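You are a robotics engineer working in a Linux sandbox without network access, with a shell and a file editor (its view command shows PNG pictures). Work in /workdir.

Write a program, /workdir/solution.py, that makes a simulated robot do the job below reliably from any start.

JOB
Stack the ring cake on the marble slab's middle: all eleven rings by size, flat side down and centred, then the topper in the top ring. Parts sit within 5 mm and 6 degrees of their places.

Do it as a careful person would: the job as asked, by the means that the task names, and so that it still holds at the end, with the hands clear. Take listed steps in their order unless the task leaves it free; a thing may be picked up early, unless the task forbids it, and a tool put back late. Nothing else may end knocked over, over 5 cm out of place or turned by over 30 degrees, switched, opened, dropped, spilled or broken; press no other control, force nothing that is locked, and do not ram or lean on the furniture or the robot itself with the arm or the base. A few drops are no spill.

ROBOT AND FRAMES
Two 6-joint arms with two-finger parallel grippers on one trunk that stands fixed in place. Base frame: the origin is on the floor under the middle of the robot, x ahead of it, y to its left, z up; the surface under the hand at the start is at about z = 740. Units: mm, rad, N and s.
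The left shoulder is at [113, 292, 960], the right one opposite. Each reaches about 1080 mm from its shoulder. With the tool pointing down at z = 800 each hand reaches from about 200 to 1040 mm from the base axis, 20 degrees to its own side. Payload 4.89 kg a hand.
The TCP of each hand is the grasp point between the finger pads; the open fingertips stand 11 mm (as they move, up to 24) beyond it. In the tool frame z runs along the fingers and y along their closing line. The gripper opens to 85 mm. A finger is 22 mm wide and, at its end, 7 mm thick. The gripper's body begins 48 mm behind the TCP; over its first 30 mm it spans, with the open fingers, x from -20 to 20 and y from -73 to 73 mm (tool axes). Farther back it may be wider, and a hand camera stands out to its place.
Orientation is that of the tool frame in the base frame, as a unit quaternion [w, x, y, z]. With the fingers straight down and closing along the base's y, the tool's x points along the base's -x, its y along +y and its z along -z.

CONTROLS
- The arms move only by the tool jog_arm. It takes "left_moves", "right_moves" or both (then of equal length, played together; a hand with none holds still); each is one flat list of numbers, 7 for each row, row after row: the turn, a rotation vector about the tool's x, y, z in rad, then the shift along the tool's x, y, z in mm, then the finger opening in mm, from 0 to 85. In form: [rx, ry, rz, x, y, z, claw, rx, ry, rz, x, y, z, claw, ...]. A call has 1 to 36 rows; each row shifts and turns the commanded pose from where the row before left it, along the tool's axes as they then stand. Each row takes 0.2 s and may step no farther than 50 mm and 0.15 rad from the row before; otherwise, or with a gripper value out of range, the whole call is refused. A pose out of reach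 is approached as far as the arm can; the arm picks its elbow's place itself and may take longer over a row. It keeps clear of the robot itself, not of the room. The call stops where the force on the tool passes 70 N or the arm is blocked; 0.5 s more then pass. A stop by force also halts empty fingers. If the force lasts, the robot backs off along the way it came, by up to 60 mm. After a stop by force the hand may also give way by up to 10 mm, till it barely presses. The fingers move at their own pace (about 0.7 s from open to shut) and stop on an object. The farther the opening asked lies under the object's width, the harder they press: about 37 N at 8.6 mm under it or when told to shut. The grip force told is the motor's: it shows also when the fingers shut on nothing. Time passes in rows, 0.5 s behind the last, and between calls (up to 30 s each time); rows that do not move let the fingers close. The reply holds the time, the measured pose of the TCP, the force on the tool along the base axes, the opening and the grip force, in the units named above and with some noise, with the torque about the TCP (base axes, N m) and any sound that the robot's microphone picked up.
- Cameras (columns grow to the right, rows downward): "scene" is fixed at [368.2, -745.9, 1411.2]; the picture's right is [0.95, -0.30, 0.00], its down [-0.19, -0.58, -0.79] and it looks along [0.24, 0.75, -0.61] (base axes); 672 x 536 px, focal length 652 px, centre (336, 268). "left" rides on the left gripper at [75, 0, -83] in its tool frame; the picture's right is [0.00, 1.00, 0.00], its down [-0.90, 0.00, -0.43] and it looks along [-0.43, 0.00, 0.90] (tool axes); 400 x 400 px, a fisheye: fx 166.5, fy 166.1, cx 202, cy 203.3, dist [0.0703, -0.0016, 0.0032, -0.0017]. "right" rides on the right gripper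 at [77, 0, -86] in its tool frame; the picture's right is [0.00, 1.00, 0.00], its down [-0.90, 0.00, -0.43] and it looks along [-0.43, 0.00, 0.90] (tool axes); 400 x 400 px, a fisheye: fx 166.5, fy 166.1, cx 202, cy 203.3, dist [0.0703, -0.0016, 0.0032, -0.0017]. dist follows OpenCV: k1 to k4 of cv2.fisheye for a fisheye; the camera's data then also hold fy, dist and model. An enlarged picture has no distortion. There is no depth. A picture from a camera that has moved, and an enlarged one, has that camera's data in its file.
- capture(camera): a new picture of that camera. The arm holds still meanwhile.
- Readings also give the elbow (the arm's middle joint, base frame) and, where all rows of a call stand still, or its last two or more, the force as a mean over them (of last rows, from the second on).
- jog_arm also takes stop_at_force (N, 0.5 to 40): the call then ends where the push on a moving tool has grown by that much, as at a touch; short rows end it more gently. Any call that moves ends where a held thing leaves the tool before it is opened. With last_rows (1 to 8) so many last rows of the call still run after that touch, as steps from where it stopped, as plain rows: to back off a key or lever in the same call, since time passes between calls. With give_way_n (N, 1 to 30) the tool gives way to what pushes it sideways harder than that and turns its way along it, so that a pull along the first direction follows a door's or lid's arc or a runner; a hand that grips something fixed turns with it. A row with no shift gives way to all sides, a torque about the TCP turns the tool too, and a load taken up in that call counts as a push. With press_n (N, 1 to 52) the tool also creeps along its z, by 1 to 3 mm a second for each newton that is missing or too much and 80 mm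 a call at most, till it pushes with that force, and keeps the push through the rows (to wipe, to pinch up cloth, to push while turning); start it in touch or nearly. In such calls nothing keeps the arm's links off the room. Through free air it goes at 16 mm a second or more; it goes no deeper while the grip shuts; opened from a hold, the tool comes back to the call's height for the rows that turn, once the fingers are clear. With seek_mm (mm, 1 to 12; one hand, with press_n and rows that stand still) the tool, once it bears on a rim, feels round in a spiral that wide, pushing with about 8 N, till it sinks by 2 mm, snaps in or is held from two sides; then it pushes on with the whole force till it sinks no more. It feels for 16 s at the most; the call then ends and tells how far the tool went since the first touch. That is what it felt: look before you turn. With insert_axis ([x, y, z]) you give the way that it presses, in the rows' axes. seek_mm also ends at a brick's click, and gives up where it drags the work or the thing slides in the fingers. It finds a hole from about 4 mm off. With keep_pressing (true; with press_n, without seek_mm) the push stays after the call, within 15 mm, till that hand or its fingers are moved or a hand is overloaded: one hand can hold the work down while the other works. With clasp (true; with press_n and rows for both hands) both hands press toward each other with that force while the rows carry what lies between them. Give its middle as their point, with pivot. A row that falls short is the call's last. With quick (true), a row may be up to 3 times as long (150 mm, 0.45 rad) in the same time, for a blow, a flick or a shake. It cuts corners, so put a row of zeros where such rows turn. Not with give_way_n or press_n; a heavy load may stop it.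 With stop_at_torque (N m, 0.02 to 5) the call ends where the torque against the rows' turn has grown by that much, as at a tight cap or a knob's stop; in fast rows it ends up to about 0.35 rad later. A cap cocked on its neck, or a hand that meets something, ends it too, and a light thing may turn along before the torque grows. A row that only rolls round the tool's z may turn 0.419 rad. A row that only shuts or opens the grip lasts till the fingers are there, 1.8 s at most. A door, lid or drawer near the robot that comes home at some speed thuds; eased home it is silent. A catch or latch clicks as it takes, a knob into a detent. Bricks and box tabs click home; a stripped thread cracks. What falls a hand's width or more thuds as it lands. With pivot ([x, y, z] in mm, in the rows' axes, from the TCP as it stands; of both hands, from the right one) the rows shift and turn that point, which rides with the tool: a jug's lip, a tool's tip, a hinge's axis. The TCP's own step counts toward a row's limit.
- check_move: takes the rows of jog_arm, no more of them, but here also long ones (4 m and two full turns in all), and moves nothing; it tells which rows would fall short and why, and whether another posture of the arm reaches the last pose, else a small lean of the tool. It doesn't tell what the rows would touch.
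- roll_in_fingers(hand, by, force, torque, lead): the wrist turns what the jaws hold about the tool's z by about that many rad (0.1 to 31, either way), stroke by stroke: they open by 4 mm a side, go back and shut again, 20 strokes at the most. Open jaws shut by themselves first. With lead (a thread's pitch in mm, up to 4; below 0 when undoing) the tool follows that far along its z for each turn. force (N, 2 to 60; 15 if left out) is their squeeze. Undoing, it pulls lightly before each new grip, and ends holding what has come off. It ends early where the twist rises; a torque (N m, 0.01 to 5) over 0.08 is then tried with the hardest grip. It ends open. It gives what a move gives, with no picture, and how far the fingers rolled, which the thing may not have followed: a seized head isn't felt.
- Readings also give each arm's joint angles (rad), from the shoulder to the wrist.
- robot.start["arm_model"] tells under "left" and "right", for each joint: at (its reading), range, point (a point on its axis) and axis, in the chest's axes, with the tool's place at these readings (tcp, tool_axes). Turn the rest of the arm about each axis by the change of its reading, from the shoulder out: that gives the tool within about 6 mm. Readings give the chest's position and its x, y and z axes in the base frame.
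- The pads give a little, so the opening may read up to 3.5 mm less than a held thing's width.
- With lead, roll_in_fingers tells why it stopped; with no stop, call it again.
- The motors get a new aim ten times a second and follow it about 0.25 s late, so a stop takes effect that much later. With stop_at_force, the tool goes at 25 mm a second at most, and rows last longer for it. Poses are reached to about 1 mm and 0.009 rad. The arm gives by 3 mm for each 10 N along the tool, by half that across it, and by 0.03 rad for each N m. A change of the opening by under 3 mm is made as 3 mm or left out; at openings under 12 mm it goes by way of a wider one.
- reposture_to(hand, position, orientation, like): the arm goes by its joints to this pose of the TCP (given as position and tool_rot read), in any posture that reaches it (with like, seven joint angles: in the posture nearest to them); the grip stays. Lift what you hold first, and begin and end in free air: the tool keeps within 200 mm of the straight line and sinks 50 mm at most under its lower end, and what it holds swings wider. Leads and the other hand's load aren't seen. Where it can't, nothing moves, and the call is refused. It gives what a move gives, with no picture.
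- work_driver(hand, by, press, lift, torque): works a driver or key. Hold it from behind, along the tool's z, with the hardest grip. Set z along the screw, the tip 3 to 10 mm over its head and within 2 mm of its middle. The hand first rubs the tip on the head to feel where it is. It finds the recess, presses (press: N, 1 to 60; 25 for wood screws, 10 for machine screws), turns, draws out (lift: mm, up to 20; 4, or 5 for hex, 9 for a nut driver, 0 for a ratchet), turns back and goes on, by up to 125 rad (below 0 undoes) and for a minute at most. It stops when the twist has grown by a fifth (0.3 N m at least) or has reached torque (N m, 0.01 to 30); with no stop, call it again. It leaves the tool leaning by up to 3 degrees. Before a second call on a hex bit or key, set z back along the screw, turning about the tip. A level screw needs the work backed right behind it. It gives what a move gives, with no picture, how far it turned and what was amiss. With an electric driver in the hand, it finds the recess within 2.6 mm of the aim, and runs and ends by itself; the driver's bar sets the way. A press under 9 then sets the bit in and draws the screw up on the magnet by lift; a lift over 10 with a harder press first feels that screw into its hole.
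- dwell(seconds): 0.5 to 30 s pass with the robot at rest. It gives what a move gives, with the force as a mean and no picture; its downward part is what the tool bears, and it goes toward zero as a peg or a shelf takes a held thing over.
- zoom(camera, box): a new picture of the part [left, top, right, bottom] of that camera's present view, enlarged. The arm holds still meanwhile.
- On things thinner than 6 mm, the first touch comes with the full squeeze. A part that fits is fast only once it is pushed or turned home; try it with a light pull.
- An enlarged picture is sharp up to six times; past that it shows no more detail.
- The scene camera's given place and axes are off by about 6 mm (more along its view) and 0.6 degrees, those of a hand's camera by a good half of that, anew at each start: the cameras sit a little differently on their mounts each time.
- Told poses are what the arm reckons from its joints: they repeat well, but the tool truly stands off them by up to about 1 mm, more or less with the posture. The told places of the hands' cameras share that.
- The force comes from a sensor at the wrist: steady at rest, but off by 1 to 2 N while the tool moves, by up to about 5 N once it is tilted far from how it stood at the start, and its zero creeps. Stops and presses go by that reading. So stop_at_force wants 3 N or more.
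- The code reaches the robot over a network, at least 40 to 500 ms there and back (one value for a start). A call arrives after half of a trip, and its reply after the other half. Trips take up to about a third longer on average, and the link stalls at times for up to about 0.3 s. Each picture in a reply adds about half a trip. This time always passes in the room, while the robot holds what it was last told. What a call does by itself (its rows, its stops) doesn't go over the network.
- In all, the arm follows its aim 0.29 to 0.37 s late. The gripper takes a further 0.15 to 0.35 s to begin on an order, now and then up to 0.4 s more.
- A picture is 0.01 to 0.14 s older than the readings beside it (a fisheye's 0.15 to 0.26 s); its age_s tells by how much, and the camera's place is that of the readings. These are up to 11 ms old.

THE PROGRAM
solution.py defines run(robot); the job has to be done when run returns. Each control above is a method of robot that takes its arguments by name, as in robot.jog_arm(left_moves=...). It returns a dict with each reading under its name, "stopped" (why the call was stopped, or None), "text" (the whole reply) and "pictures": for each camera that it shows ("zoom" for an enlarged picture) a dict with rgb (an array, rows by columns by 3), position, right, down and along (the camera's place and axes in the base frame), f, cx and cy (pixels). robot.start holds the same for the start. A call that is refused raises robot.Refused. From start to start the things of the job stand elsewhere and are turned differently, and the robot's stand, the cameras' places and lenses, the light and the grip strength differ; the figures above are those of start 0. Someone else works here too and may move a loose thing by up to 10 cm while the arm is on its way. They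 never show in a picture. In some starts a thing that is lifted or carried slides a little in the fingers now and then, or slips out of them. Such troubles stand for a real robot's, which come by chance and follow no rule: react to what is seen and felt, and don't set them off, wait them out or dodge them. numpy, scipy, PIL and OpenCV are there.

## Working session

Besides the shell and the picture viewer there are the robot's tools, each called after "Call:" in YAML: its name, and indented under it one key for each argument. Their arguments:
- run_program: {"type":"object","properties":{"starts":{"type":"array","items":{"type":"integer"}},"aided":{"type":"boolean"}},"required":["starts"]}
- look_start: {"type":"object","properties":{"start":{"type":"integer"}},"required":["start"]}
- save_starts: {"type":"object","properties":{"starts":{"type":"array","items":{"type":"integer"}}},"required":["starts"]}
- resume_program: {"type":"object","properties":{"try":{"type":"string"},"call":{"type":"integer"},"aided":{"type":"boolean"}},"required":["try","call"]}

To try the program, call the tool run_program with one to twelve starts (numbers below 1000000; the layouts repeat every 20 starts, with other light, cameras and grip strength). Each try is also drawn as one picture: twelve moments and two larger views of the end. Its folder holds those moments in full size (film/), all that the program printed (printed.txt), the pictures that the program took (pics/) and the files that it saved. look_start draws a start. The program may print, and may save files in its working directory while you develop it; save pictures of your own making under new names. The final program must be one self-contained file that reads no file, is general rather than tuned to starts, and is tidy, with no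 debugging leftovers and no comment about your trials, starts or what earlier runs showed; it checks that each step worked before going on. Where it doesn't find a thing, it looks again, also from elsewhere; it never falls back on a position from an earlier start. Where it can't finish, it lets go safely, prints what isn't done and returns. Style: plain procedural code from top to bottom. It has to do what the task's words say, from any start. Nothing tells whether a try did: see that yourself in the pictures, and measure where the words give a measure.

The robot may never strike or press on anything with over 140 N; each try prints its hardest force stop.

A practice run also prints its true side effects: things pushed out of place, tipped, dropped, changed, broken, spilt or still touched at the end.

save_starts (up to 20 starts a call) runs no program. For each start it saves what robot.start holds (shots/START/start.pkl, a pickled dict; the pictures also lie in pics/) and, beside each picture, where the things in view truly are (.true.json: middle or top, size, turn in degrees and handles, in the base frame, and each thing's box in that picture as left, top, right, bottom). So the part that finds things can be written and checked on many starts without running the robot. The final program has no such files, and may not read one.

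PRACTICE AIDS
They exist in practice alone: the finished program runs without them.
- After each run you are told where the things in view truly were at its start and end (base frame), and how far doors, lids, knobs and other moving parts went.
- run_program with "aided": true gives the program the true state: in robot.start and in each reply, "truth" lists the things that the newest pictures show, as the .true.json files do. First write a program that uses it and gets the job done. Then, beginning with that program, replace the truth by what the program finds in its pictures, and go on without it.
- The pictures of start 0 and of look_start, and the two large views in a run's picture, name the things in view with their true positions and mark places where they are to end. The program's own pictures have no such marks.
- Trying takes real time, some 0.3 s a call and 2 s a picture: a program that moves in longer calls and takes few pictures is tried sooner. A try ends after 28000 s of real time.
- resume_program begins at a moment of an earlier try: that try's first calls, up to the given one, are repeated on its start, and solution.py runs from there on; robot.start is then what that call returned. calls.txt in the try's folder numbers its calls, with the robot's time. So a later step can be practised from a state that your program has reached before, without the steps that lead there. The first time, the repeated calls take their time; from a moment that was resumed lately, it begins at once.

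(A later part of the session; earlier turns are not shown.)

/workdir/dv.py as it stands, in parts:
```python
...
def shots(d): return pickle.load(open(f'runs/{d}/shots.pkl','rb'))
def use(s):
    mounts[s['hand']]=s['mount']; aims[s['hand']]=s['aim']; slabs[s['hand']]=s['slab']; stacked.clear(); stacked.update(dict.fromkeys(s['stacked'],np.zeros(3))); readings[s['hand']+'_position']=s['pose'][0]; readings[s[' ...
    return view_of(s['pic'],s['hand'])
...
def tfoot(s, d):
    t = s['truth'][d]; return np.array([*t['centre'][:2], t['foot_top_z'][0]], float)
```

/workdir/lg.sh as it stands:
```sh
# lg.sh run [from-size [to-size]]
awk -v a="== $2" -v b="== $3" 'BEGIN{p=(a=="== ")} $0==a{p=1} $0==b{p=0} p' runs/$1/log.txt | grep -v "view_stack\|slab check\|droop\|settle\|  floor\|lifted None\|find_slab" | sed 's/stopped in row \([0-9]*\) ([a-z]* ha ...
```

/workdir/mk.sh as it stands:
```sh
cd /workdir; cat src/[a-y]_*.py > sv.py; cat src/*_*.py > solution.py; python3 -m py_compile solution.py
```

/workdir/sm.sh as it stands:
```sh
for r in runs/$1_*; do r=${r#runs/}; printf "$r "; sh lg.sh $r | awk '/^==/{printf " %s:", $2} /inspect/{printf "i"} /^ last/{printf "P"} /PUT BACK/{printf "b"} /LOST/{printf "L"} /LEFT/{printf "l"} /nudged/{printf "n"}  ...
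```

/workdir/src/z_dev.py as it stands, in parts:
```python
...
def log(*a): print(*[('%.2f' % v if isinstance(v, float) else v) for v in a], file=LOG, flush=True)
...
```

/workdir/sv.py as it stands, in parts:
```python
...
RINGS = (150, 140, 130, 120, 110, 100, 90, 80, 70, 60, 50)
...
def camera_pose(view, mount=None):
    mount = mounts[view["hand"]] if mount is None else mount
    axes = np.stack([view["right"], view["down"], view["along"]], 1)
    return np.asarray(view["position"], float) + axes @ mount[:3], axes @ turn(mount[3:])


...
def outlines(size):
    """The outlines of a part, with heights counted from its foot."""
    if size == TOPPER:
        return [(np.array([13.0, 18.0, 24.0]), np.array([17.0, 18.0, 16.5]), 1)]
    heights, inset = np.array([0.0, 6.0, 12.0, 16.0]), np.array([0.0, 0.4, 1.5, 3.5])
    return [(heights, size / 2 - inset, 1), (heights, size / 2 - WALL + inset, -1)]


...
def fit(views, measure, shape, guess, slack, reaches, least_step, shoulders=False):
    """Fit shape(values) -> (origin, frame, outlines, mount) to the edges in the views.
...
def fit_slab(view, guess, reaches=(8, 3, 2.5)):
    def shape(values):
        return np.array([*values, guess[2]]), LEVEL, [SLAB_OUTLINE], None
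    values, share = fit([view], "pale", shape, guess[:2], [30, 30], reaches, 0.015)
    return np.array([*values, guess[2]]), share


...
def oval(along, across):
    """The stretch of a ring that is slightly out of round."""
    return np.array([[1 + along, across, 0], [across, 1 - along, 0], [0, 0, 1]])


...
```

```bash
cd /workdir; sh sm.sh 038; for s in 6 7 8; do sh lg.sh 038_start$s | awk '/^==/{if(o~/>.*>/)print o; o=$2":"} /^ flat/{gsub(/[][]/," "); o=o" > ("$2","$3"|"$10","$11")"} END{}' ; done; grep -h "MOVE FAILED" runs/038*/log.txt | cut -c1-330 | head -5; grep -h "  seat" runs/038*/log.txt | tr -d '[]' | awk '{print $4,$6,$8,$10}' | python3 -c "
import sys,numpy as np
a=np.loadtxt(sys.stdin); print(np.percentile(a,[0,5,50,95,100],axis=0).round(2))"; grep -h "level share" runs/038*/log.txt | awk '{print $3}' | sort -n | head -12 | tr '\n' ' '; grep -h "  flat" runs/038*/log.txt | tr -d '[]' | awk '{print $6,$8}' | python3 -c "
import sys,numpy as np
a=np.loadtxt(sys.stdin); print(np.percentile(a,[0,5,50,95,100],axis=0).round(2))"
```

```text
038_start6  150:!iPo!fs 140:iPofsnfs 130:iP+o!fs 120:iPiPbiPbiP+o!fsn!fs 110:iPbiPbiPbiPo!fs 100:!iP+o!fsn!fs 90:iP+o!fsn!fs 80:!iP+o!fsn!fs 70:!iP+o!fsn!fs 60:iPo!fs 50:iP+o!fsn!fs 36:iPo!fs
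038_start7  150:!iP+ofsnfsnfsnfsnfs 140:iPofsnfs 130:iP+ofsnfs 120:iPbiP+ofsnfs 110:. 100:iPbiPbiPbiPbiPiP+ofsnfsnfs 90:iPbiP+ofsnfs 80:!iP+ofsnfs 70:!iP+ofsnfs 60:iP+ofsnfs 50:. 36:.
038_start8  150:!. 140:iP+ofsnfs 130:iP+ofsnfs 120:. 110:. 100:iP+ofsnfs 90:iPofiiP+ofsnfsnfs 80:. 70:!iP+ofsnfs 60:. 50:iP+ofsnfs 36:.
140: > (-2.9,-0.6|-1.,0.) > (0.8,0.4|2.,1.)
120: > (0.2,-2.5|2.,-3.) > (-0.,2.5|1.,3.)
100: > (-0.6,-5.2|0.,-6.) > (0.2,2.4|0.,3.)
90: > (3.5,4.8|5.,6.) > (-0.4,-1.5|0.,-1.)
80: > (-5.6,-3.|-6.,-3.) > (0.7,0.2|1.,1.)
70: > (-3.1,-2.6|-3.,-2.) > (0.5,0.2|1.,1.)
50: > (4.3,-6.|4.,-5.) > (-1.2,0.8|-1.,1.)
150: > (10.9,-6.3|8.,-5.) > (2.6,-2.3|-1.,-1.) > (3.,-2.5|0.,-1.) > (-2.5,2.3|-6.,4.) > (1.7,-1.9|-2.,0.)
140: > (-2.,-2.7|-2.,0.) > (-0.8,-0.5|-1.,3.)
130: > (-1.5,4.1|-2.,7.) > (-0.,-2.1|2.,-1.)
120: > (-4.5,-0.9|-7.,0.) > (1.1,0.1|2.,1.)
100: > (-3.6,1.4|-4.,2.) > (2.4,-1.1|2.,-1.) > (0.6,-0.3|1.,0.)
90: > (-3.3,-2.5|-3.,-2.) > (1.7,1.4|2.,2.)
80: > (-0.3,-4.6|-1.,-7.) > (0.1,0.2|0.,0.)
70: > (-1.4,-6.3|-2.,-8.) > (0.1,-0.8|0.,-1.)
60: > (-0.6,4.1|0.,4.) > (-0.3,-0.4|0.,0.)
140: > (-0.4,-6.3|-1.,-9.) > (0.2,2.1|0.,2.)
130: > (2.1,1.8|2.,2.) > (-1.7,-1.3|-2.,-2.)
100: > (2.8,4.7|4.,7.) > (-0.8,-1.2|-1.,-1.)
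90: > (-0.9,-1.3|17.,-177.) > (0.2,4.|0.,5.) > (0.1,-2.9|0.,-3.) > (-0.,-1.8|0.,-2.)
70: > (3.3,2.8|3.,3.) > (-0.6,0.|-1.,0.)
50: > (-0.9,7.7|-1.,7.) > (-0.6,-0.6|-1.,-1.)
  MOVE FAILED in look_at stopped in row 6 (left hand): the arm was blocked (forearm on something outside); the commanded pose is now the measured one [920.3 377.8 864.5] clock: 56.7 left_position: [920.3, 377.8, 864.5] left_tool_rot: [-0.002, 0.004, 0.987, -0.162] left_ft_force: [-0.2, 0.1, 0.0] left_moment: [-0.05, -0.06, 0.04]
  MOVE FAILED in look_at the pose was not reached [820.7 -33.4 963. ] clock: 88.8 left_position: [820.7, -33.4, 963.0] left_tool_rot: [-0.004, -0.213, 0.977, 0.005] left_ft_force: [0.2, 0.1, 0.0] left_moment: [-0.01, 0.03, 0.0] left_gripper_width: 85.3 left_finger_force: 0.0 left_joint angles: [0.387, 1.246, 0.0, 0.037, 1.271, 1
  MOVE FAILED in look_at the pose was not reached [817.6 -25.8 986.3] clock: 216.7 left_position: [817.6, -25.8, 986.3] left_tool_rot: [-0.001, -0.24, 0.971, 0.005] left_ft_force: [-0.2, 0.1, 0.1] left_moment: [-0.02, -0.01, 0.0] left_gripper_width: 85.3 left_finger_force: 0.1 left_joint angles: [0.38, 1.218, 0.0, 0.037, 1.246, 
  MOVE FAILED in look_at the pose was not reached [ 823.8  -24.6 1045.7] clock: 348.0 left_position: [448.8, 378.9, 1000.0] left_tool_rot: [-0.002, 0.0, 1.0, -0.003] left_ft_force: [0.1, -0.1, 0.2] left_moment: [-0.01, 0.01, -0.02] left_gripper_width: 85.3 left_finger_force: 0.0 left_joint angles: [-0.246, -0.241, 0.0, 2.15, 1.9
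  MOVE FAILED in look_at the pose was not reached [ 823.1  -26.2 1046.3] clock: 366.6 left_position: [448.9, 379.0, 1000.0] left_tool_rot: [-0.002, 0.0, 1.0, -0.003] left_ft_force: [0.5, -0.2, 0.7] left_moment: [0.02, 0.05, -0.01] left_gripper_width: 85.3 left_finger_force: 0.0 left_joint angles: [-0.246, -0.243, 0.0, 2.152, 1.9
[[-2.5   0.   -1.8   0.78]
 [-2.2   0.1  -1.69  0.91]
 [-1.1   0.8   0.1   0.99]
 [ 0.39  1.79  0.89  1.  ]
 [ 1.7   3.9   1.1   1.  ]]
0.34 0.34 0.36 0.36 0.37 0.39 0.41 0.43 0.44 0.46 0.57 0.62 [[-4.2   0.82]
 [-3.4   0.88]
 [-0.25  1.  ]
 [ 0.7   1.  ]
 [ 7.1   1.  ]]
```

```bash
cd /workdir; grep -H "MOVE FAILED" runs/038*/log.txt | grep -v "not reached" | sed 's/.*start//; s/log.txt:  MOVE FAILED in//; s/; the commanded pose is now the measured one//; s/left_pos.*//' | cut -c1-200; grep -H "not reached" runs/038_start[78]/log.txt | cut -c1-120; ls runs/038_start6/film | head -20; python3 -c "
import cv2,numpy as np
a=[cv2.imread(f'runs/038_start{s}/pics/000_scene.png') for s in (6,7)]
cv2.imwrite('pics/a.png',np.hstack(a))"
```

```text
6/ look_at stopped in row 6 (left hand): the arm was blocked (forearm on something outside) [920.3 377.8 864.5] clock: 56.7 
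6/ look_at stopped in row 8 (left hand): the arm was blocked (forearm on something outside) [752.1 432.8 942.4] clock: 661.1 
6/ look_at stopped in row 8 (left hand): the arm was blocked (forearm on something outside) [918.9 376.8 954.6] clock: 730.8 
7/ look_at stopped in row 6 (left hand): the arm was blocked (forearm on something outside) [770.5 324.1 865.2] clock: 49.3 
7/ look_at stopped in row 8 (left hand): the arm was blocked [624.8 374.5 936.4] clock: 721.2 
7/ look_at stopped in row 8 (left hand): the arm was blocked (forearm on something outside) [769.8 314.4 958.3] clock: 781.6 
8/ look_at stopped in row 6 (left hand): the arm was blocked (forearm on something outside) [814.2 321.5 865.4] clock: 52.3 
8/ look_at stopped in row 8 (left hand): the arm was blocked (forearm on something outside) [815.  322.1 957.3] clock: 576.2 
00_0s.png
01_50s.png
02_80s.png
03_127s.png
04_166s.png
05_237s.png
06_303s.png
07_421s.png
08_525s.png
09_731s.png
10_857s.png
11_983s.png
```

View /workdir/runs/038_start6/film.png

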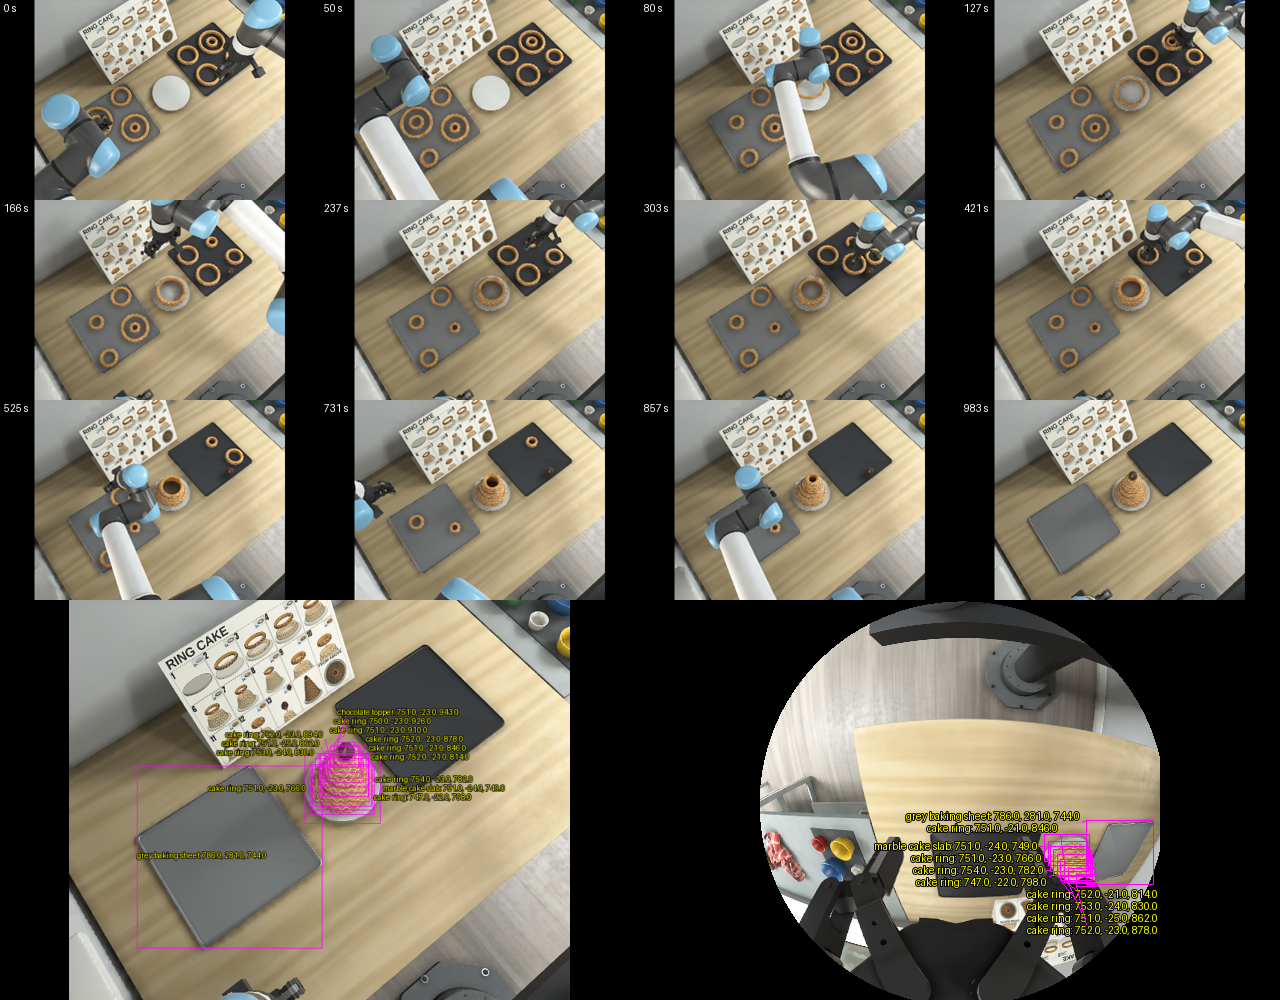

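```bash
cd /workdir; cat > t27.py <<'E'
from dv import *
import sys
def hole(view,size,guess,rs,ov,meas='amber',b0=1):
    heights,radii,side=outlines(size)[1]
    def shape(v): return np.array([*v[:2],guess[2]]),oval(*v[3:]),[(heights,radii+v[2],side)],None
    v,sh=fit([view],meas,shape,[*guess[:2],b0,0,0],[30,30,rs,ov,ov],(min(14,radii[0]-2),6,3,2),0.05)
    return v,sh
for run in sys.argv[1:]:
  S=shots(run)
  for i,s in enumerate(S):
    if not s['tag'].endswith('view_stack') or len(s['stacked'])>4: continue
    v=use(s); d=RINGS[len(s['stacked'])]; T=s['truth']; f=tfoot(s,d); m=np.array(T['marble']['centre'][:2])
    if np.linalg.norm(f[:2]-m)>15: continue
    sl,sh=fit_slab(v,s['slab']); eye=camera_pose(v)[0]
    o='%s %3d %3d %s eye %s true %s slab err %s %.2f'%(run[-2:],i,d,s['hand'][0],eye-[*m,0],f[:2]-m,sl[:2]-m,sh)
    for rs,ov in ((2,.003),(.2,1e-5)):
        h,sh=hole(v,d,np.array([*sl[:2],f[2]]),rs,ov); o+=' | %s b%.1f %.2f'%(h[:2]-f[:2],h[2],sh)
    print(o)
E
python3 t27.py 038_start7 038_start6 | sed 's/  */ /g'
```

```text
t7 16 150 l eye [ 0.4 0.4 1131.4] true [ 8. -5.] slab err [-0.3 -0.8] 1.00 | [ 2.6 -2.1] b-0.1 1.00 | [ 2.1 -1.8] b0.8 0.67
t7 19 150 l eye [ 0.5 -0.3 1131.5] true [-1. -1.] slab err [-0. -1.] 1.00 | [ 3.6 -2.3] b-0.1 1.00 | [ 2.1 -1.7] b0.9 0.71
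t7 22 150 l eye [ -1.4 -1.3 1130.6] true [ 0. -1.] slab err [-0. -1.1] 1.00 | [ 3. -2.6] b-0.1 1.00 | [ 1.5 -1.9] b0.9 0.70
t7 25 150 l eye [ -1.2 -1. 1131.2] true [-6. 4.] slab err [-0. -1.] 1.00 | [ 3.5 -2.7] b-0.1 1.00 | [ 3. -2.5] b0.8 0.66
t7 28 150 l eye [ -2.3 -1.1 1130.9] true [-2. 0.] slab err [-0.3 -1. ] 1.00 | [ 3.4 -2.9] b-0.1 1.00 | [ 3.8 -3.1] b0.7 0.63
t7 37 140 r eye [ -5. -0.1 1132.5] true [-2. 0.] slab err [-0.8 0.5] 1.00 | [-0.7 -2.3] b-1.0 0.88 | [-3. -1.7] b0.7 0.70
t7 40 140 r eye [ -5.6 -0. 1132. ] true [-1. 3.] slab err [-0.8 0.5] 1.00 | [-0.6 -3. ] b-0.9 0.93 | [-1.6 -2.1] b0.3 0.78
t7 49 130 l eye [ -0.9 -1.5 1138.4] true [-2. 7.] slab err [-0.4 -1. ] 1.00 | [ 0. -3.9] b-1.1 0.95 | [-0.9 -1.6] b0.8 0.62
t7 52 130 l eye [ -1.6 -2.2 1137.9] true [ 2. -1.] slab err [-0.3 -1.1] 1.00 | [-2.4 -2.2] b0.2 1.00 | [-2.3 -2.1] b0.4 1.00
t7 66 120 r eye [ -3.6 -2.1 1141.7] true [-7. 0.] slab err [-0.8 0.6] 1.00 | [ 1.8 -0.3] b-0.3 0.93 | [-0.2 -0. ] b1.0 0.69
t7 69 120 r eye [ -3.9 -2.1 1141.5] true [2. 1.] slab err [-0.8 0.8] 1.00 | [-1.7 -0. ] b0.8 1.00 | [-1.6 0.1] b0.9 1.00
t7 78 110 r eye [ -3.5 -1.6 1145.4] true [0. 0.] slab err [-0.8 0.6] 1.00 | [-0.6 0.6] b1.2 1.00 | [-0.6 0.6] b1.2 1.00
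t6 16 150 l eye [ 3. -41.7 1050.1] true [0. 1.] slab err [-0.3 0.4] 0.66 | [ 0.6 -0.2] b0.8 1.00 | [ 0.6 -0.2] b0.9 1.00
t6 25 140 r eye [ -8.1 0.8 1125.4] true [-1. 0.] slab err [ 0.8 -0.5] 1.00 | [-1.1 -1.1] b0.6 1.00 | [-1.2 -1.1] b0.7 1.00
t6 28 140 r eye [ -8.1 0.2 1125.1] true [2. 1.] slab err [ 0.4 -0.5] 1.00 | [-0.8 -1. ] b0.7 1.00 | [-0.8 -1. ] b0.8 1.00
t6 37 130 l eye [ 1.5 -37.7 1072.9] true [-4. 2.] slab err [-0.5 0.6] 0.85 | [ 1.6 -0.6] b-0.4 1.00 | [ 3. -1.1] b0.7 0.69
t6 61 120 r eye [ -9. -1.3 1125.9] true [ 2. -3.] slab err [ 0.3 -0.3] 1.00 | [-1.5 0.1] b-0.2 0.88 | [-0.1 -0.8] b1.0 0.69
t6 64 120 r eye [ -9. -2.2 1127.1] true [1. 3.] slab err [ 0.2 -0.5] 1.00 | [-0.8 -1. ] b0.6 1.00 | [-0.4 -0.9] b0.8 0.96
t6 88 110 r eye [ -9.7 -4.1 1128.5] true [2. 0.] slab err [ 0.4 -0.3] 1.00 | [-0.6 -0.7] b1.1 1.00 | [-0.6 -0.7] b1.1 1.00
```

```bash
cd /workdir; cat > t28.py <<'E'
from dv import *
import sys,re
def dent(view,size,guess):
    heights,radii,side=outlines(size)[1]
    def shape(v): return np.array([*v[:2],guess[2]]),oval(*v[3:]),[(heights,radii+v[2],side)],None
    v,sh=fit([view],'amber',shape,[*guess[:2],1,0,0],[30,30,2,.05,.05],(10,6,3,2),0.05)
    return v,sh
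for run in sys.argv[1:]:
  S=shots(run); L=open(f'runs/{run}/log.txt').read(); done=set()
  for i,s in enumerate(S):
    d=RINGS[min(len(s['stacked']),10)]
    if not s['tag'].endswith('view_stack') or d<130 or d in done: continue
    done.add(d); v=use(s); f=tfoot(s,d); h,sh=dent(v,d,f); sec=L.split('== %d'%d)[1].split('  flat')[0]
    print(run,d,'dent %.1f at %.0f b %.1f sh %.2f'%(200*np.hypot(*h[3:]),np.degrees(np.arctan2(-h[4],-h[3]))/2,h[2],sh),h[:2]-f[:2],' '.join(re.findall(r'dir \S+ ph \S+|w\d\d\.\d F\S+|floor \S+ \S+|(?<=\] )tilt \d+ ',sec)))
E
python3 t28.py 036_start2 036_start5 036_start6 037_start2 037_start5 037_start6 038_start6 038_start7 038_start8 | sed 's/_start/_/; s/  */ /g'
```

```text
036_2 150 dent 1.0 at -36 b 1.1 sh 1.00 [1. 1.2] dir -23 ph -0 floor True -0.03 w13.6 F7.5 tilt 0 w13.9 F7.1 tilt 3 w13.9 F7.7
036_2 140 dent 0.6 at -73 b 1.3 sh 1.00 [-1.7 -1.5] dir 39 ph -1 floor True -0.31 w13.9 F7.1 tilt 1 w13.9 F7.8 tilt 3 w13.9 F8.2
036_5 150 dent 1.6 at -34 b 1.0 sh 1.00 [-1. 0.1] dir 156 ph -2 floor True -0.58 w13.5 F7.6 tilt 1 w13.5 F6.6 tilt 3 w13.5 F7.6
036_5 140 dent 0.4 at 13 b 0.9 sh 1.00 [0.7 0.1] dir 39 ph 1 floor True -0.77 w13.5 F7.6 tilt 1 w13.5 F7.0 tilt 3 w13.5 F6.8
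036_5 130 dent 3.4 at -16 b 0.4 sh 1.00 [ 1.4 -0.6] dir -11 ph -1 floor True 0.29 w13.5 F6.3 tilt 1 w13.5 F5.9 tilt 2 w13.5 F5.6
036_6 150 dent 1.7 at -55 b 0.8 sh 1.00 [-0.3 -0.1] dir -26 ph -2 floor False 0.50 w11.5 F0.0 dir -49 ph -2 floor True 2.15 w13.7 F7.5 tilt 1 w13.7 F7.8 tilt 2 w13.7 F7.2
036_6 140 dent 0.8 at -17 b 0.9 sh 1.00 [-0.7 -0.9] dir 175 ph 0 floor True 1.20 w13.7 F7.2 tilt 0 w13.7 F7.5 tilt 2 w13.7 F8.2
037_2 150 dent 1.1 at -33 b 1.1 sh 1.00 [1.3 0.3] dir -24 ph -1 floor True -0.03 w13.6 F10.2 tilt 0 w13.6 F7.1 tilt 2 w13.6 F7.6
037_2 140 dent 1.7 at -12 b 0.9 sh 1.00 [-0.7 -1.6] dir 40 ph -0 floor True -0.52 w13.6 F9.6 tilt 0 w13.6 F9.4 tilt 0 w13.6 F9.3
037_2 130 dent 0.5 at -66 b 1.2 sh 1.00 [-0. 0.3] dir 15 ph 2 floor True 0.09 w13.6 F9.1 tilt 1 w13.6 F8.6 tilt 1 w13.6 F8.6
037_5 150 dent 1.2 at -37 b 1.1 sh 1.00 [-0.7 -0.3] dir 157 ph -1 floor True -0.03 w13.5 F6.9 tilt 0 w13.5 F7.1 tilt 2 w13.5 F6.3
037_5 140 dent 0.1 at 29 b 1.1 sh 1.00 [ 1.2 -0.1] dir 37 ph -1 floor True -0.12 w13.5 F6.6 tilt 1 w13.5 F6.8 tilt 2 w13.5 F6.4
037_5 130 dent 3.7 at 34 b 0.2 sh 1.00 [-2.2 -1.9] dir -144 ph 1 floor True 0.19 w14.0 F7.2 tilt 0 w13.5 F6.3 tilt 2 w13.3 F6.7
037_6 150 dent 2.1 at -30 b 0.6 sh 1.00 [1.1 0.4] dir -25 ph -1 floor True 0.07 w13.2 F7.7 tilt 0 w13.2 F7.7 tilt 2 w13.2 F7.4
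037_6 140 dent 2.3 at -8 b 0.5 sh 1.00 [-1. -0.5] dir 175 ph 0 floor True 0.88 w13.7 F7.7 tilt 1 w13.7 F8.1 tilt 2 w13.2 F8.2
038_6 150 dent 1.1 at -36 b 0.8 sh 1.00 [ 0.6 -0.2] dir -25 ph -1 floor True -0.03 w13.7 F7.1 tilt 0 w13.7 F7.0 tilt 2 w13.7 F7.1
038_6 140 dent 2.2 at -5 b 0.6 sh 1.00 [-1.1 -1.1] dir 174 ph -1 floor True 1.08 w13.7 F7.4 tilt 0 w13.2 F8.1 tilt 1 w13.7 F8.0
038_6 130 dent 4.2 at -27 b -0.3 sh 1.00 [ 1.6 -0.4] dir -11 ph 1 floor True 0.09 w13.2 F7.2 tilt 0 w13.2 F7.0 tilt 2 w13.2 F6.8
038_7 150 dent 4.9 at -24 b -0.1 sh 1.00 [ 2.7 -2.1] dir -22 ph -1 floor True -0.43 w13.1 F9.0 tilt 0 w13.1 F6.7 tilt 2 w13.1 F7.2
038_7 140 dent 3.2 at 4 b -1.0 sh 0.92 [-0.5 -1.9] dir -140 ph -0 floor True 0.18 w13.4 F4.7 tilt 1 w13.1 F6.9 tilt 2 w13.1 F7.4
038_7 130 dent 2.6 at -65 b -1.1 sh 0.97 [ 0.1 -4.1] dir -142 ph 2 floor True -0.01 w13.1 F7.8 tilt 1 w13.1 F7.6 tilt 2 w13.1 F7.2
038_8 150 dent 0.4 at -73 b 1.4 sh 1.00 [0.1 0.9] dir 137 ph -2 floor True -0.03 w14.4 F6.3 tilt 1 w14.0 F5.3 tilt 3 w14.0 F5.6
038_8 140 dent 5.8 at -89 b -0.2 sh 1.00 [0.6 1.4] dir 38 ph 0 floor True -0.02 w14.0 F5.2 tilt 1 w14.0 F5.6 tilt 1 w14.0 F5.2
038_8 130 dent 0.7 at -51 b 1.3 sh 1.00 [-0.2 0. ] dir -140 ph 1 floor True 0.09 w14.4 F6.3 tilt 1 w14.0 F5.3 tilt 2 w14.0 F5.5
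```

```bash
cd /workdir; for s in 2 3 5 26; do echo "-- $s"; grep "cmd" runs/034_start$s/log.txt | sed 's/ph //; s/cmd //; s/moved /m/; s/dent /d/' | awk '{printf "%s; ", $0} NR%3==0{print ""}'; echo; done | cut -c1-230
```

```text
-- 2
140 0.0 12.0: w13.9/7 t0 | w13.9/8 t0 m1 d0.1; 140 2.0 12.0: w13.6/10 t1 | w13.6/10 t1 m1 d0.0; 140 3.5 12.0: w13.6/9 t1 | w13.6/9 t1 m1 d0.0; 
140 0.0 12.6: w13.9/8 t1 | w13.9/8 t0 m1 d0.1; 140 2.0 12.0: w13.6/10 t0 | w13.6/9 t1 m1 d0.0; 140 3.5 12.0: NOPICK m6 d0.1; 
140 0.0 12.0: w13.6/10 t0 | w11.2/0 t0 STOP m2 d0.0; 150 0.0 12.0: w13.9/8 t1 | w13.9/8 t1 m1 d0.7; 150 2.0 12.0: w13.9/8 t0 | w13.6/8 t1 m1 d0.0; 
150 3.5 12.0: w13.6/6 t1 | w13.6/7 t2 m1 d0.1; 150 0.0 12.6: w13.9/6 t0 | w13.9/6 t1 m0 d0.0; 150 2.0 12.0: w13.9/9 t0 | w13.6/9 t2 m1 d0.1; 
150 3.5 12.0: w13.6/8 t1 | w13.6/9 t1 m1 d0.1; 150 0.0 12.0: NOPICK m4 d0.1; 130 0.0 12.0: w13.9/9 t0 | w13.6/9 t0 m1 d0.1; 
130 2.0 12.0: w13.6/10 t0 | w13.6/9 t0 m1 d0.1; 130 3.5 12.0: w13.9/8 t0 | w13.6/8 t0 m0 d0.0; 130 0.0 12.6: w13.9/8 t0 | w13.9/7 t1 m1 d0.1; 
130 2.0 12.0: w13.9/8 t0 | w13.9/9 t0 m0 d0.1; 130 3.5 12.0: w13.9/9 t1 | w13.6/8 t1 m1 d0.1; 130 0.0 12.0: w13.6/10 t0 | w13.6/8 t0 m1 d0.1; 

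-- 3
140 0.0 12.0: w14.0/7 t1 | w14.0/5 t2 m1 d0.1; 140 2.0 12.0: w14.0/6 t1 | w14.0/6 t1 m1 d0.2; 140 3.5 12.0: w14.0/6 t2 | w13.6/6 t3 m0 d0.1; 
140 0.0 12.6: w14.4/6 t1 | w14.0/5 t1 m1 d0.1; 140 2.0 12.0: w14.0/5 t2 | w14.0/5 t2 m1 d0.3; 140 3.5 12.0: w14.0/7 t1 | w14.0/5 t1 m1 d0.3; 
140 0.0 12.0: w14.0/6 t1 | w14.0/6 t1 m1 d0.2; 150 0.0 12.0: w14.4/7 t1 | w14.4/6 t12 m1 d0.1; 150 2.0 12.0: w14.4/7 t1 | w14.0/6 t1 m0 d0.1; 
150 3.5 12.0: w14.0/6 t3 | w11.2/0 t0 STOP m4 d0.1; 150 0.0 12.6: w14.4/6 t10 | w14.4/5 t13 STOP m15 d0.1; 150 2.0 12.0: w14.4/8 t1 | w14.0/6 t2 m1 d0.1; 
150 3.5 12.0: w14.0/5 t2 | w13.2/5 t12 m1 d0.0; 150 0.0 12.0: w14.0/7 t1 | w14.0/5 t5 m5 d0.1; 130 0.0 12.0: w14.4/7 t1 | w14.0/5 t1 m0 d0.8; 
130 2.0 12.0: w14.0/5 t0 | w14.0/5 t1 m0 d0.1; 130 3.5 12.0: w14.0/5 t1 | w14.0/5 t1 m2 d0.1; 130 0.0 12.6: w14.4/6 t1 | w14.0/4 t1 m1 d0.1; 
130 2.0 12.0: w14.0/5 t1 | w14.0/5 t1 m1 d0.0; 130 3.5 12.0: w14.0/7 t1 | w14.0/4 t2 m0 d0.1; 130 0.0 12.0: w14.0/5 t1 | w14.0/6 t1 m0 d0.1; 

-- 5
140 0.0 12.0: w13.5/8 t1 | w13.5/7 t1 m0 d0.3; 140 2.0 12.0: w13.5/6 t5 | w13.5/6 t5 m6 d0.3; 140 3.5 12.0: w13.5/6 t5 | w14.0/6 t6 m8 d0.3; 
140 0.0 12.6: w13.5/6 t2 | w14.0/5 t2 m7 d0.2; 140 2.0 12.0: w13.5/6 t5 | w14.0/6 t8 m8 d0.1; 140 3.5 12.0: w13.5/7 t4 | w13.5/7 t4 m9 d0.0; 
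140 0.0 12.0: w13.3/8 t1 | w13.5/7 t1 m9 d1.8; 150 0.0 12.0: w13.5/7 t1 | w13.5/7 t1 m0 d0.8; 150 2.0 12.0: w13.3/8 t2 | w13.3/7 t1 m8 d1.3; 
150 3.5 12.0: w13.5/7 t5 | w13.3/6 t9 m13 d0.3; 150 0.0 12.6: w14.0/7 t5 | w14.0/6 t6 m9 d0.1; 150 2.0 12.0: w14.0/6 t5 | w13.5/6 t6 m9 d0.1; 
150 3.5 12.0: w13.3/7 t1 | w13.3/7 t3 m7 d0.4; 150 0.0 12.0: w13.5/8 t2 | w13.5/7 t2 m8 d0.8; 130 0.0 12.0: w13.5/7 t1 | w10.4/0 t9 STOP m35 d3.8; 

-- 26
140 0.0 12.0: w13.5/10 t0 | w13.5/9 t1 m0 d0.9; 140 2.0 12.0: w13.5/9 t0 | w11.5/0 t0 STOP m9 d0.1; 140 3.5 12.0: w13.5/8 t0 | w13.5/8 t1 m2 d0.0; 
140 0.0 12.6: w14.0/6 t1 | w14.0/6 t4 m1 d0.1; 140 2.0 12.0: w13.5/10 t1 | w13.5/5 t3 m1 d2.1; 140 3.5 12.0: w13.5/7 t1 | w13.5/7 t1 m1 d0.2; 
140 0.0 12.0: w13.5/8 t0 | w13.5/8 t0 m1 d0.2; 150 0.0 12.0: w14.0/9 t0 | w13.5/8 t1 m1 d1.2; 150 2.0 12.0: w13.5/9 t0 | w13.5/8 t4 m1 d0.3; 
150 3.5 12.0: w13.5/7 t1 | w13.5/8 t1 m1 d0.1; 150 0.0 12.6: w14.0/9 t1 | w14.0/5 t2 m1 d0.1; 150 2.0 12.0: w13.5/9 t0 | w13.5/9 t0 m1 d0.3; 
150 3.5 12.0: w13.5/8 t1 | w13.5/8 t1 m1 d0.1; 150 0.0 12.0: w13.5/10 t1 | w13.5/9 t1 m1 d0.2; 130 0.0 12.0: w14.0/8 t0 | w13.5/8 t3 m1 d1.8; 
130 2.0 12.0: w13.5/10 t0 | w13.5/5 t1 m1 d1.9; 130 3.5 12.0: w13.5/7 t1 | w13.2/6 t2 m1 d0.1; 130 0.0 12.6: w13.5/7 t0 | w14.0/5 t0 m0 d0.0; 
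130 2.0 12.0: w13.5/6 t0 | w13.5/6 t1 m0 d0.1; 130 3.5 12.0: w13.5/8 t1 | w13.5/7 t1 m1 d0.1; 130 0.0 12.0: w13.5/6 t0 | w13.5/7 t1 m0 d0.1; 
```

```bash
cd /workdir; cat > solution.py <<'E'
def run(robot):
    L = open('log.txt', 'w')
    def go(o, n=6):
        r = robot.jog_arm(left_moves=[0, 0, 0, 0, 0, 0, o] * n, right_moves=[0, 0, 0, 0, 0, 0, o] * n)
        return '%.1f/%.1f,%.1f/%.1f' % (r['left_gripper_width'], r['left_finger_force'], r['right_gripper_width'], r['right_finger_force'])
    o = [go(0), go(0), go(0)]
    for c in (12, 12.2, 12.4, 12.6, 13):
        go(20); o.append(' %s:%s' % (c, go(c)))
    print(*o, file=L); L.close()
E
cat > probe14.py < solution.py
```

```text
(no output)
```

Call:
run_program:
  starts: [2,3,5,7,8]
  aided: true

```text
start 2: the program ran to its end; ended at 31 s after 13 calls; force stops 0; side effects: none; picture: runs/039_start2/film.png
truly, at the start (base frame, mm): marble cake slab middle [599.0, -29.0, 749.0], turned -95.0 degrees; cake ring middle [742.0, 319.0, 752.0], turned 90.0 degrees; cake ring middle [748.0, -371.0, 752.0], turned 130.0 degrees; cake ring middle [619.0, 188.0, 752.0], turned 170.0 degrees; cake ring middle [618.0, -231.0, 752.0], turned -150.0 degrees; cake ring middle [764.0, -221.0, 752.0], turned -110.0 degrees; cake ring middle [767.0, 169.0, 752.0], turned -70.0 degrees; cake ring middle [613.0, -405.0, 752.0], turned -30.0 degrees; cake ring middle [597.0, 366.0, 752.0], turned -110.0 degrees; cake ring middle [742.0, 319.0, 752.0], turned 50.0 degrees; cake ring middle [748.0, -371.0, 752.0], turned 90.0 degrees; cake ring middle [619.0, 188.0, 752.0], turned 130.0 degrees; chocolate topper middle [563.0, -321.0, 765.0], turned 90.0 degrees; grey baking sheet middle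 [684.0, 258.0, 744.0], turned -90.0 degrees; black baking sheet middle [688.0, -305.0, 744.0], turned -90.0 degrees
truly, at the end (base frame, mm): marble cake slab middle [599.0, -29.0, 749.0], turned -95.0 degrees; cake ring middle [742.0, 319.0, 752.0], turned 90.0 degrees; cake ring middle [748.0, -371.0, 752.0], turned 130.0 degrees; cake ring middle [619.0, 188.0, 752.0], turned 170.0 degrees; cake ring middle [618.0, -231.0, 752.0], turned -150.0 degrees; cake ring middle [764.0, -221.0, 752.0], turned -110.0 degrees; cake ring middle [767.0, 169.0, 752.0], turned -70.0 degrees; cake ring middle [613.0, -405.0, 752.0], turned -30.0 degrees; cake ring middle [597.0, 366.0, 752.0], turned -110.0 degrees; cake ring middle [742.0, 319.0, 752.0], turned 50.0 degrees; cake ring middle [748.0, -371.0, 752.0], turned 90.0 degrees; cake ring middle [619.0, 188.0, 752.0], turned 130.0 degrees; chocolate topper middle [563.0, -321.0, 765.0], turned 90.0 degrees; grey baking sheet middle [684.0, 258.0, 744.0], turned -90.0 degrees; black baking sheet middle [688.0, -305.0, 744.0], turned -90.0 degrees

start 3: the program ran to its end; ended at 33 s after 13 calls; force stops 0; side effects: none; picture: runs/039_start3/film.png
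truly, at the start (base frame, mm): marble cake slab middle [622.0, 24.0, 749.0], turned -86.0 degrees; cake ring middle [736.0, 392.0, 752.0], turned 93.0 degrees; cake ring middle [750.0, -330.0, 752.0], turned 129.0 degrees; cake ring middle [619.0, 255.0, 752.0], turned 173.0 degrees; cake ring middle [624.0, -187.0, 752.0], turned -151.0 degrees; cake ring middle [770.0, -181.0, 752.0], turned -111.0 degrees; cake ring middle [768.0, 243.0, 752.0], turned -67.0 degrees; cake ring middle [614.0, -361.0, 752.0], turned -31.0 degrees; cake ring middle [588.0, 414.0, 752.0], turned 13.0 degrees; cake ring middle [736.0, 392.0, 752.0], turned 53.0 degrees; cake ring middle [750.0, -330.0, 752.0], turned 89.0 degrees; cake ring middle [619.0, 255.0, 752.0], turned 133.0 degrees; chocolate topper middle [566.0, -275.0, 765.0], turned 89.0 degrees; black baking sheet middle [692.0, -263.0, 744.0], turned -91.0 degrees; grey baking sheet middle [681.0, 329.0, 744.0], turned -87.0 degrees; ring cake leaflet middle [967.0, -6.0, 873.0], turned -89.0 degrees
truly, at the end (base frame, mm): marble cake slab middle [622.0, 24.0, 749.0], turned -86.0 degrees; cake ring middle [736.0, 392.0, 752.0], turned 93.0 degrees; cake ring middle [750.0, -330.0, 752.0], turned 129.0 degrees; cake ring middle [619.0, 255.0, 752.0], turned 173.0 degrees; cake ring middle [624.0, -187.0, 752.0], turned -151.0 degrees; cake ring middle [770.0, -181.0, 752.0], turned -111.0 degrees; cake ring middle [768.0, 243.0, 752.0], turned -67.0 degrees; cake ring middle [614.0, -361.0, 752.0], turned -31.0 degrees; cake ring middle [588.0, 414.0, 752.0], turned 13.0 degrees; cake ring middle [736.0, 392.0, 752.0], turned 53.0 degrees; cake ring middle [750.0, -330.0, 752.0], turned 89.0 degrees; cake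 ring middle [619.0, 255.0, 752.0], turned 133.0 degrees; chocolate topper middle [566.0, -275.0, 765.0], turned 89.0 degrees; black baking sheet middle [692.0, -263.0, 744.0], turned -91.0 degrees; grey baking sheet middle [681.0, 329.0, 744.0], turned -87.0 degrees; ring cake leaflet middle [967.0, -6.0, 873.0], turned -89.0 degrees

start 5: the program ran to its end; ended at 32 s after 13 calls; force stops 0; side effects: none; picture: runs/039_start5/film.png
truly, at the start (base frame, mm): marble cake slab middle [592.0, -10.0, 749.0], turned -90.0 degrees; cake ring middle [746.0, 325.0, 752.0], turned 90.0 degrees; cake ring middle [743.0, -375.0, 752.0], turned 128.0 degrees; cake ring middle [622.0, 195.0, 752.0], turned 170.0 degrees; cake ring middle [619.0, -230.0, 752.0], turned -152.0 degrees; cake ring middle [765.0, -226.0, 752.0], turned -112.0 degrees; cake ring middle [770.0, 175.0, 752.0], turned -70.0 degrees; cake ring middle [607.0, -404.0, 752.0], turned -32.0 degrees; cake ring middle [600.0, 355.0, 752.0], turned 10.0 degrees; cake ring middle [746.0, 325.0, 752.0], turned 50.0 degrees; cake ring middle [743.0, -375.0, 752.0], turned 88.0 degrees; cake ring middle [622.0, 195.0, 752.0], turned 130.0 degrees; chocolate topper middle [560.0, -318.0, 765.0], turned 88.0 degrees; grey baking sheet middle [688.0, 265.0, 744.0], turned -90.0 degrees; black baking sheet middle [686.0, -307.0, 744.0], turned -92.0 degrees
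truly, at the end (base frame, mm): marble cake slab middle [592.0, -10.0, 749.0], turned -90.0 degrees; cake ring middle [746.0, 325.0, 752.0], turned 90.0 degrees; cake ring middle [743.0, -375.0, 752.0], turned 128.0 degrees; cake ring middle [622.0, 195.0, 752.0], turned 170.0 degrees; cake ring middle [619.0, -230.0, 752.0], turned -152.0 degrees; cake ring middle [765.0, -226.0, 752.0], turned -112.0 degrees; cake ring middle [770.0, 175.0, 752.0], turned -70.0 degrees; cake ring middle [607.0, -404.0, 752.0], turned -32.0 degrees; cake ring middle [600.0, 355.0, 752.0], turned 10.0 degrees; cake ring middle [746.0, 325.0, 752.0], turned 50.0 degrees; cake ring middle [743.0, -375.0, 752.0], turned 88.0 degrees; cake ring middle [622.0, 195.0, 752.0], turned 130.0 degrees; chocolate topper middle [560.0, -318.0, 765.0], turned 88.0 degrees; grey baking sheet middle [688.0, 265.0, 744.0], turned -90.0 degrees; black baking sheet middle [686.0, -307.0, 744.0], turned -92.0 degrees

start 7: the program ran to its end; ended at 30 s after 13 calls; force stops 0; side effects: none; picture: runs/039_start7/film.png
truly, at the start (base frame, mm): marble cake slab middle [546.0, -78.0, 749.0], turned -83.0 degrees; cake ring middle [695.0, 290.0, 752.0], turned 91.0 degrees; cake ring middle [698.0, -421.0, 752.0], turned 130.0 degrees; cake ring middle [574.0, 157.0, 752.0], turned 171.0 degrees; cake ring middle [568.0, -281.0, 752.0], turned -150.0 degrees; cake ring middle [714.0, -271.0, 752.0], turned -110.0 degrees; cake ring middle [723.0, 140.0, 752.0], turned -69.0 degrees; cake ring middle [563.0, -455.0, 752.0], turned -30.0 degrees; cake ring middle [549.0, 316.0, 752.0], turned 11.0 degrees; cake ring middle [695.0, 290.0, 752.0], turned 51.0 degrees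; cake ring middle [698.0, -421.0, 752.0], turned 90.0 degrees; cake ring middle [574.0, 157.0, 752.0], turned 131.0 degrees; chocolate topper middle [513.0, -371.0, 765.0], turned 90.0 degrees; grey baking sheet middle [639.0, 228.0, 744.0], turned -89.0 degrees; black baking sheet middle [638.0, -355.0, 744.0], turned -90.0 degrees; ring cake leaflet middle [918.0, -148.0, 873.0], turned -91.0 degrees
truly, at the end (base frame, mm): marble cake slab middle [546.0, -78.0, 749.0], turned -83.0 degrees; cake ring middle [695.0, 290.0, 752.0], turned 91.0 degrees; cake ring middle [698.0, -421.0, 752.0], turned 130.0 degrees; cake ring middle [574.0, 157.0, 752.0], turned 171.0 degrees; cake ring middle [568.0, -281.0, 752.0], turned -150.0 degrees; cake ring middle [714.0, -271.0, 752.0], turned -110.0 degrees; cake ring middle [723.0, 140.0, 752.0], turned -69.0 degrees; cake ring middle [563.0, -455.0, 752.0], turned -30.0 degrees; cake ring middle [549.0, 316.0, 752.0], turned 11.0 degrees; cake ring middle [695.0, 290.0, 752.0], turned 51.0 degrees; cake ring middle [698.0, -421.0, 752.0], turned 90.0 degrees; cake ring middle [574.0, 157.0, 752.0], turned 131.0 degrees; chocolate topper middle [513.0, -371.0, 765.0], turned 90.0 degrees; grey baking sheet middle [639.0, 228.0, 744.0], turned -89.0 degrees; black baking sheet middle [638.0, -355.0, 744.0], turned -90.0 degrees; ring cake leaflet middle [918.0, -148.0, 873.0], turned -91.0 degrees

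start 8: the program ran to its end; ended at 32 s after 13 calls; force stops 0; side effects: none; picture: runs/039_start8/film.png
truly, at the start (base frame, mm): marble cake slab middle [583.0, -69.0, 749.0], turned 172.0 degrees; cake ring middle [739.0, 286.0, 752.0], turned 94.0 degrees; cake ring middle [747.0, -428.0, 752.0], turned 128.0 degrees; cake ring middle [625.0, 148.0, 752.0], turned 174.0 degrees; cake ring middle [621.0, -284.0, 752.0], turned -152.0 degrees; cake ring middle [767.0, -279.0, 752.0], turned -112.0 degrees; cake ring middle [774.0, 139.0, 752.0], turned -66.0 degrees; cake ring middle [611.0, -458.0, 752.0], turned -32.0 degrees; cake ring middle [581.0, 298.0, 752.0], turned 156.0 degrees; cake ring middle [739.0, 286.0, 752.0], turned 54.0 degrees; cake ring middle [747.0, -428.0, 752.0], turned 88.0 degrees; cake ring middle [625.0, 148.0, 752.0], turned 134.0 degrees; chocolate topper middle [563.0, -373.0, 765.0], turned 88.0 degrees; grey baking sheet middle [686.0, 222.0, 744.0], turned -86.0 degrees; black baking sheet middle [689.0, -360.0, 744.0], turned -92.0 degrees
truly, at the end (base frame, mm): marble cake slab middle [583.0, -69.0, 749.0], turned 172.0 degrees; cake ring middle [739.0, 286.0, 752.0], turned 94.0 degrees; cake ring middle [747.0, -428.0, 752.0], turned 128.0 degrees; cake ring middle [625.0, 148.0, 752.0], turned 174.0 degrees; cake ring middle [621.0, -284.0, 752.0], turned -152.0 degrees; cake ring middle [767.0, -279.0, 752.0], turned -112.0 degrees; cake ring middle [774.0, 139.0, 752.0], turned -66.0 degrees; cake ring middle [611.0, -458.0, 752.0], turned -32.0 degrees; cake ring middle [581.0, 298.0, 752.0], turned 156.0 degrees; cake ring middle [739.0, 286.0, 752.0], turned 54.0 degrees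; cake ring middle [747.0, -428.0, 752.0], turned 88.0 degrees; cake ring middle [625.0, 148.0, 752.0], turned 134.0 degrees; chocolate topper middle [563.0, -373.0, 765.0], turned 88.0 degrees; grey baking sheet middle [686.0, 222.0, 744.0], turned -86.0 degrees; black baking sheet middle [689.0, -360.0, 744.0], turned -92.0 degrees
```

```bash
cd /workdir; tail runs/039_*/log.txt; sh mk.sh
```

```text
==> runs/039_start2/log.txt <==
0.0/18.6,0.0/27.4 0.0/17.5,0.0/27.7 0.0/18.3,0.0/28.0  12:12.1/0.1,12.1/0.0  12.2:12.1/0.1,12.1/0.1  12.4:12.1/0.0,12.1/0.1  12.6:12.7/0.1,12.7/0.1  13:12.7/0.0,12.7/0.0

==> runs/039_start3/log.txt <==
0.0/15.6,0.0/17.1 0.0/16.6,0.0/17.3 0.0/16.1,0.0/16.9  12:12.0/0.0,12.0/0.1  12.2:12.0/0.1,12.0/0.0  12.4:12.0/0.0,12.0/0.1  12.6:12.8/0.1,12.8/0.0  13:12.8/0.1,12.8/0.1

==> runs/039_start5/log.txt <==
0.0/24.5,0.0/22.4 0.0/25.3,0.0/22.8 0.0/25.0,0.0/22.2  12:12.0/0.0,12.0/0.2  12.2:12.0/0.0,12.0/0.2  12.4:12.0/0.0,12.0/0.1  12.6:12.7/0.0,12.7/0.0  13:12.7/0.2,12.7/0.1

==> runs/039_start7/log.txt <==
0.0/31.6,0.0/31.0 0.0/31.1,0.0/31.4 0.0/31.5,0.0/31.2  12:12.2/0.1,12.2/0.0  12.2:12.2/0.1,12.2/0.1  12.4:12.2/0.1,12.2/0.1  12.6:12.8/0.1,12.8/0.1  13:12.8/0.1,12.8/0.1

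==> runs/039_start8/log.txt <==
0.0/25.5,0.0/17.0 0.0/25.7,0.0/17.0 0.0/25.6,0.0/17.3  12:12.0/0.0,12.0/0.1  12.2:12.0/0.0,12.0/0.0  12.4:12.0/0.0,12.0/0.0  12.6:12.8/0.0,12.8/0.0  13:12.8/0.0,12.8/0.1
```

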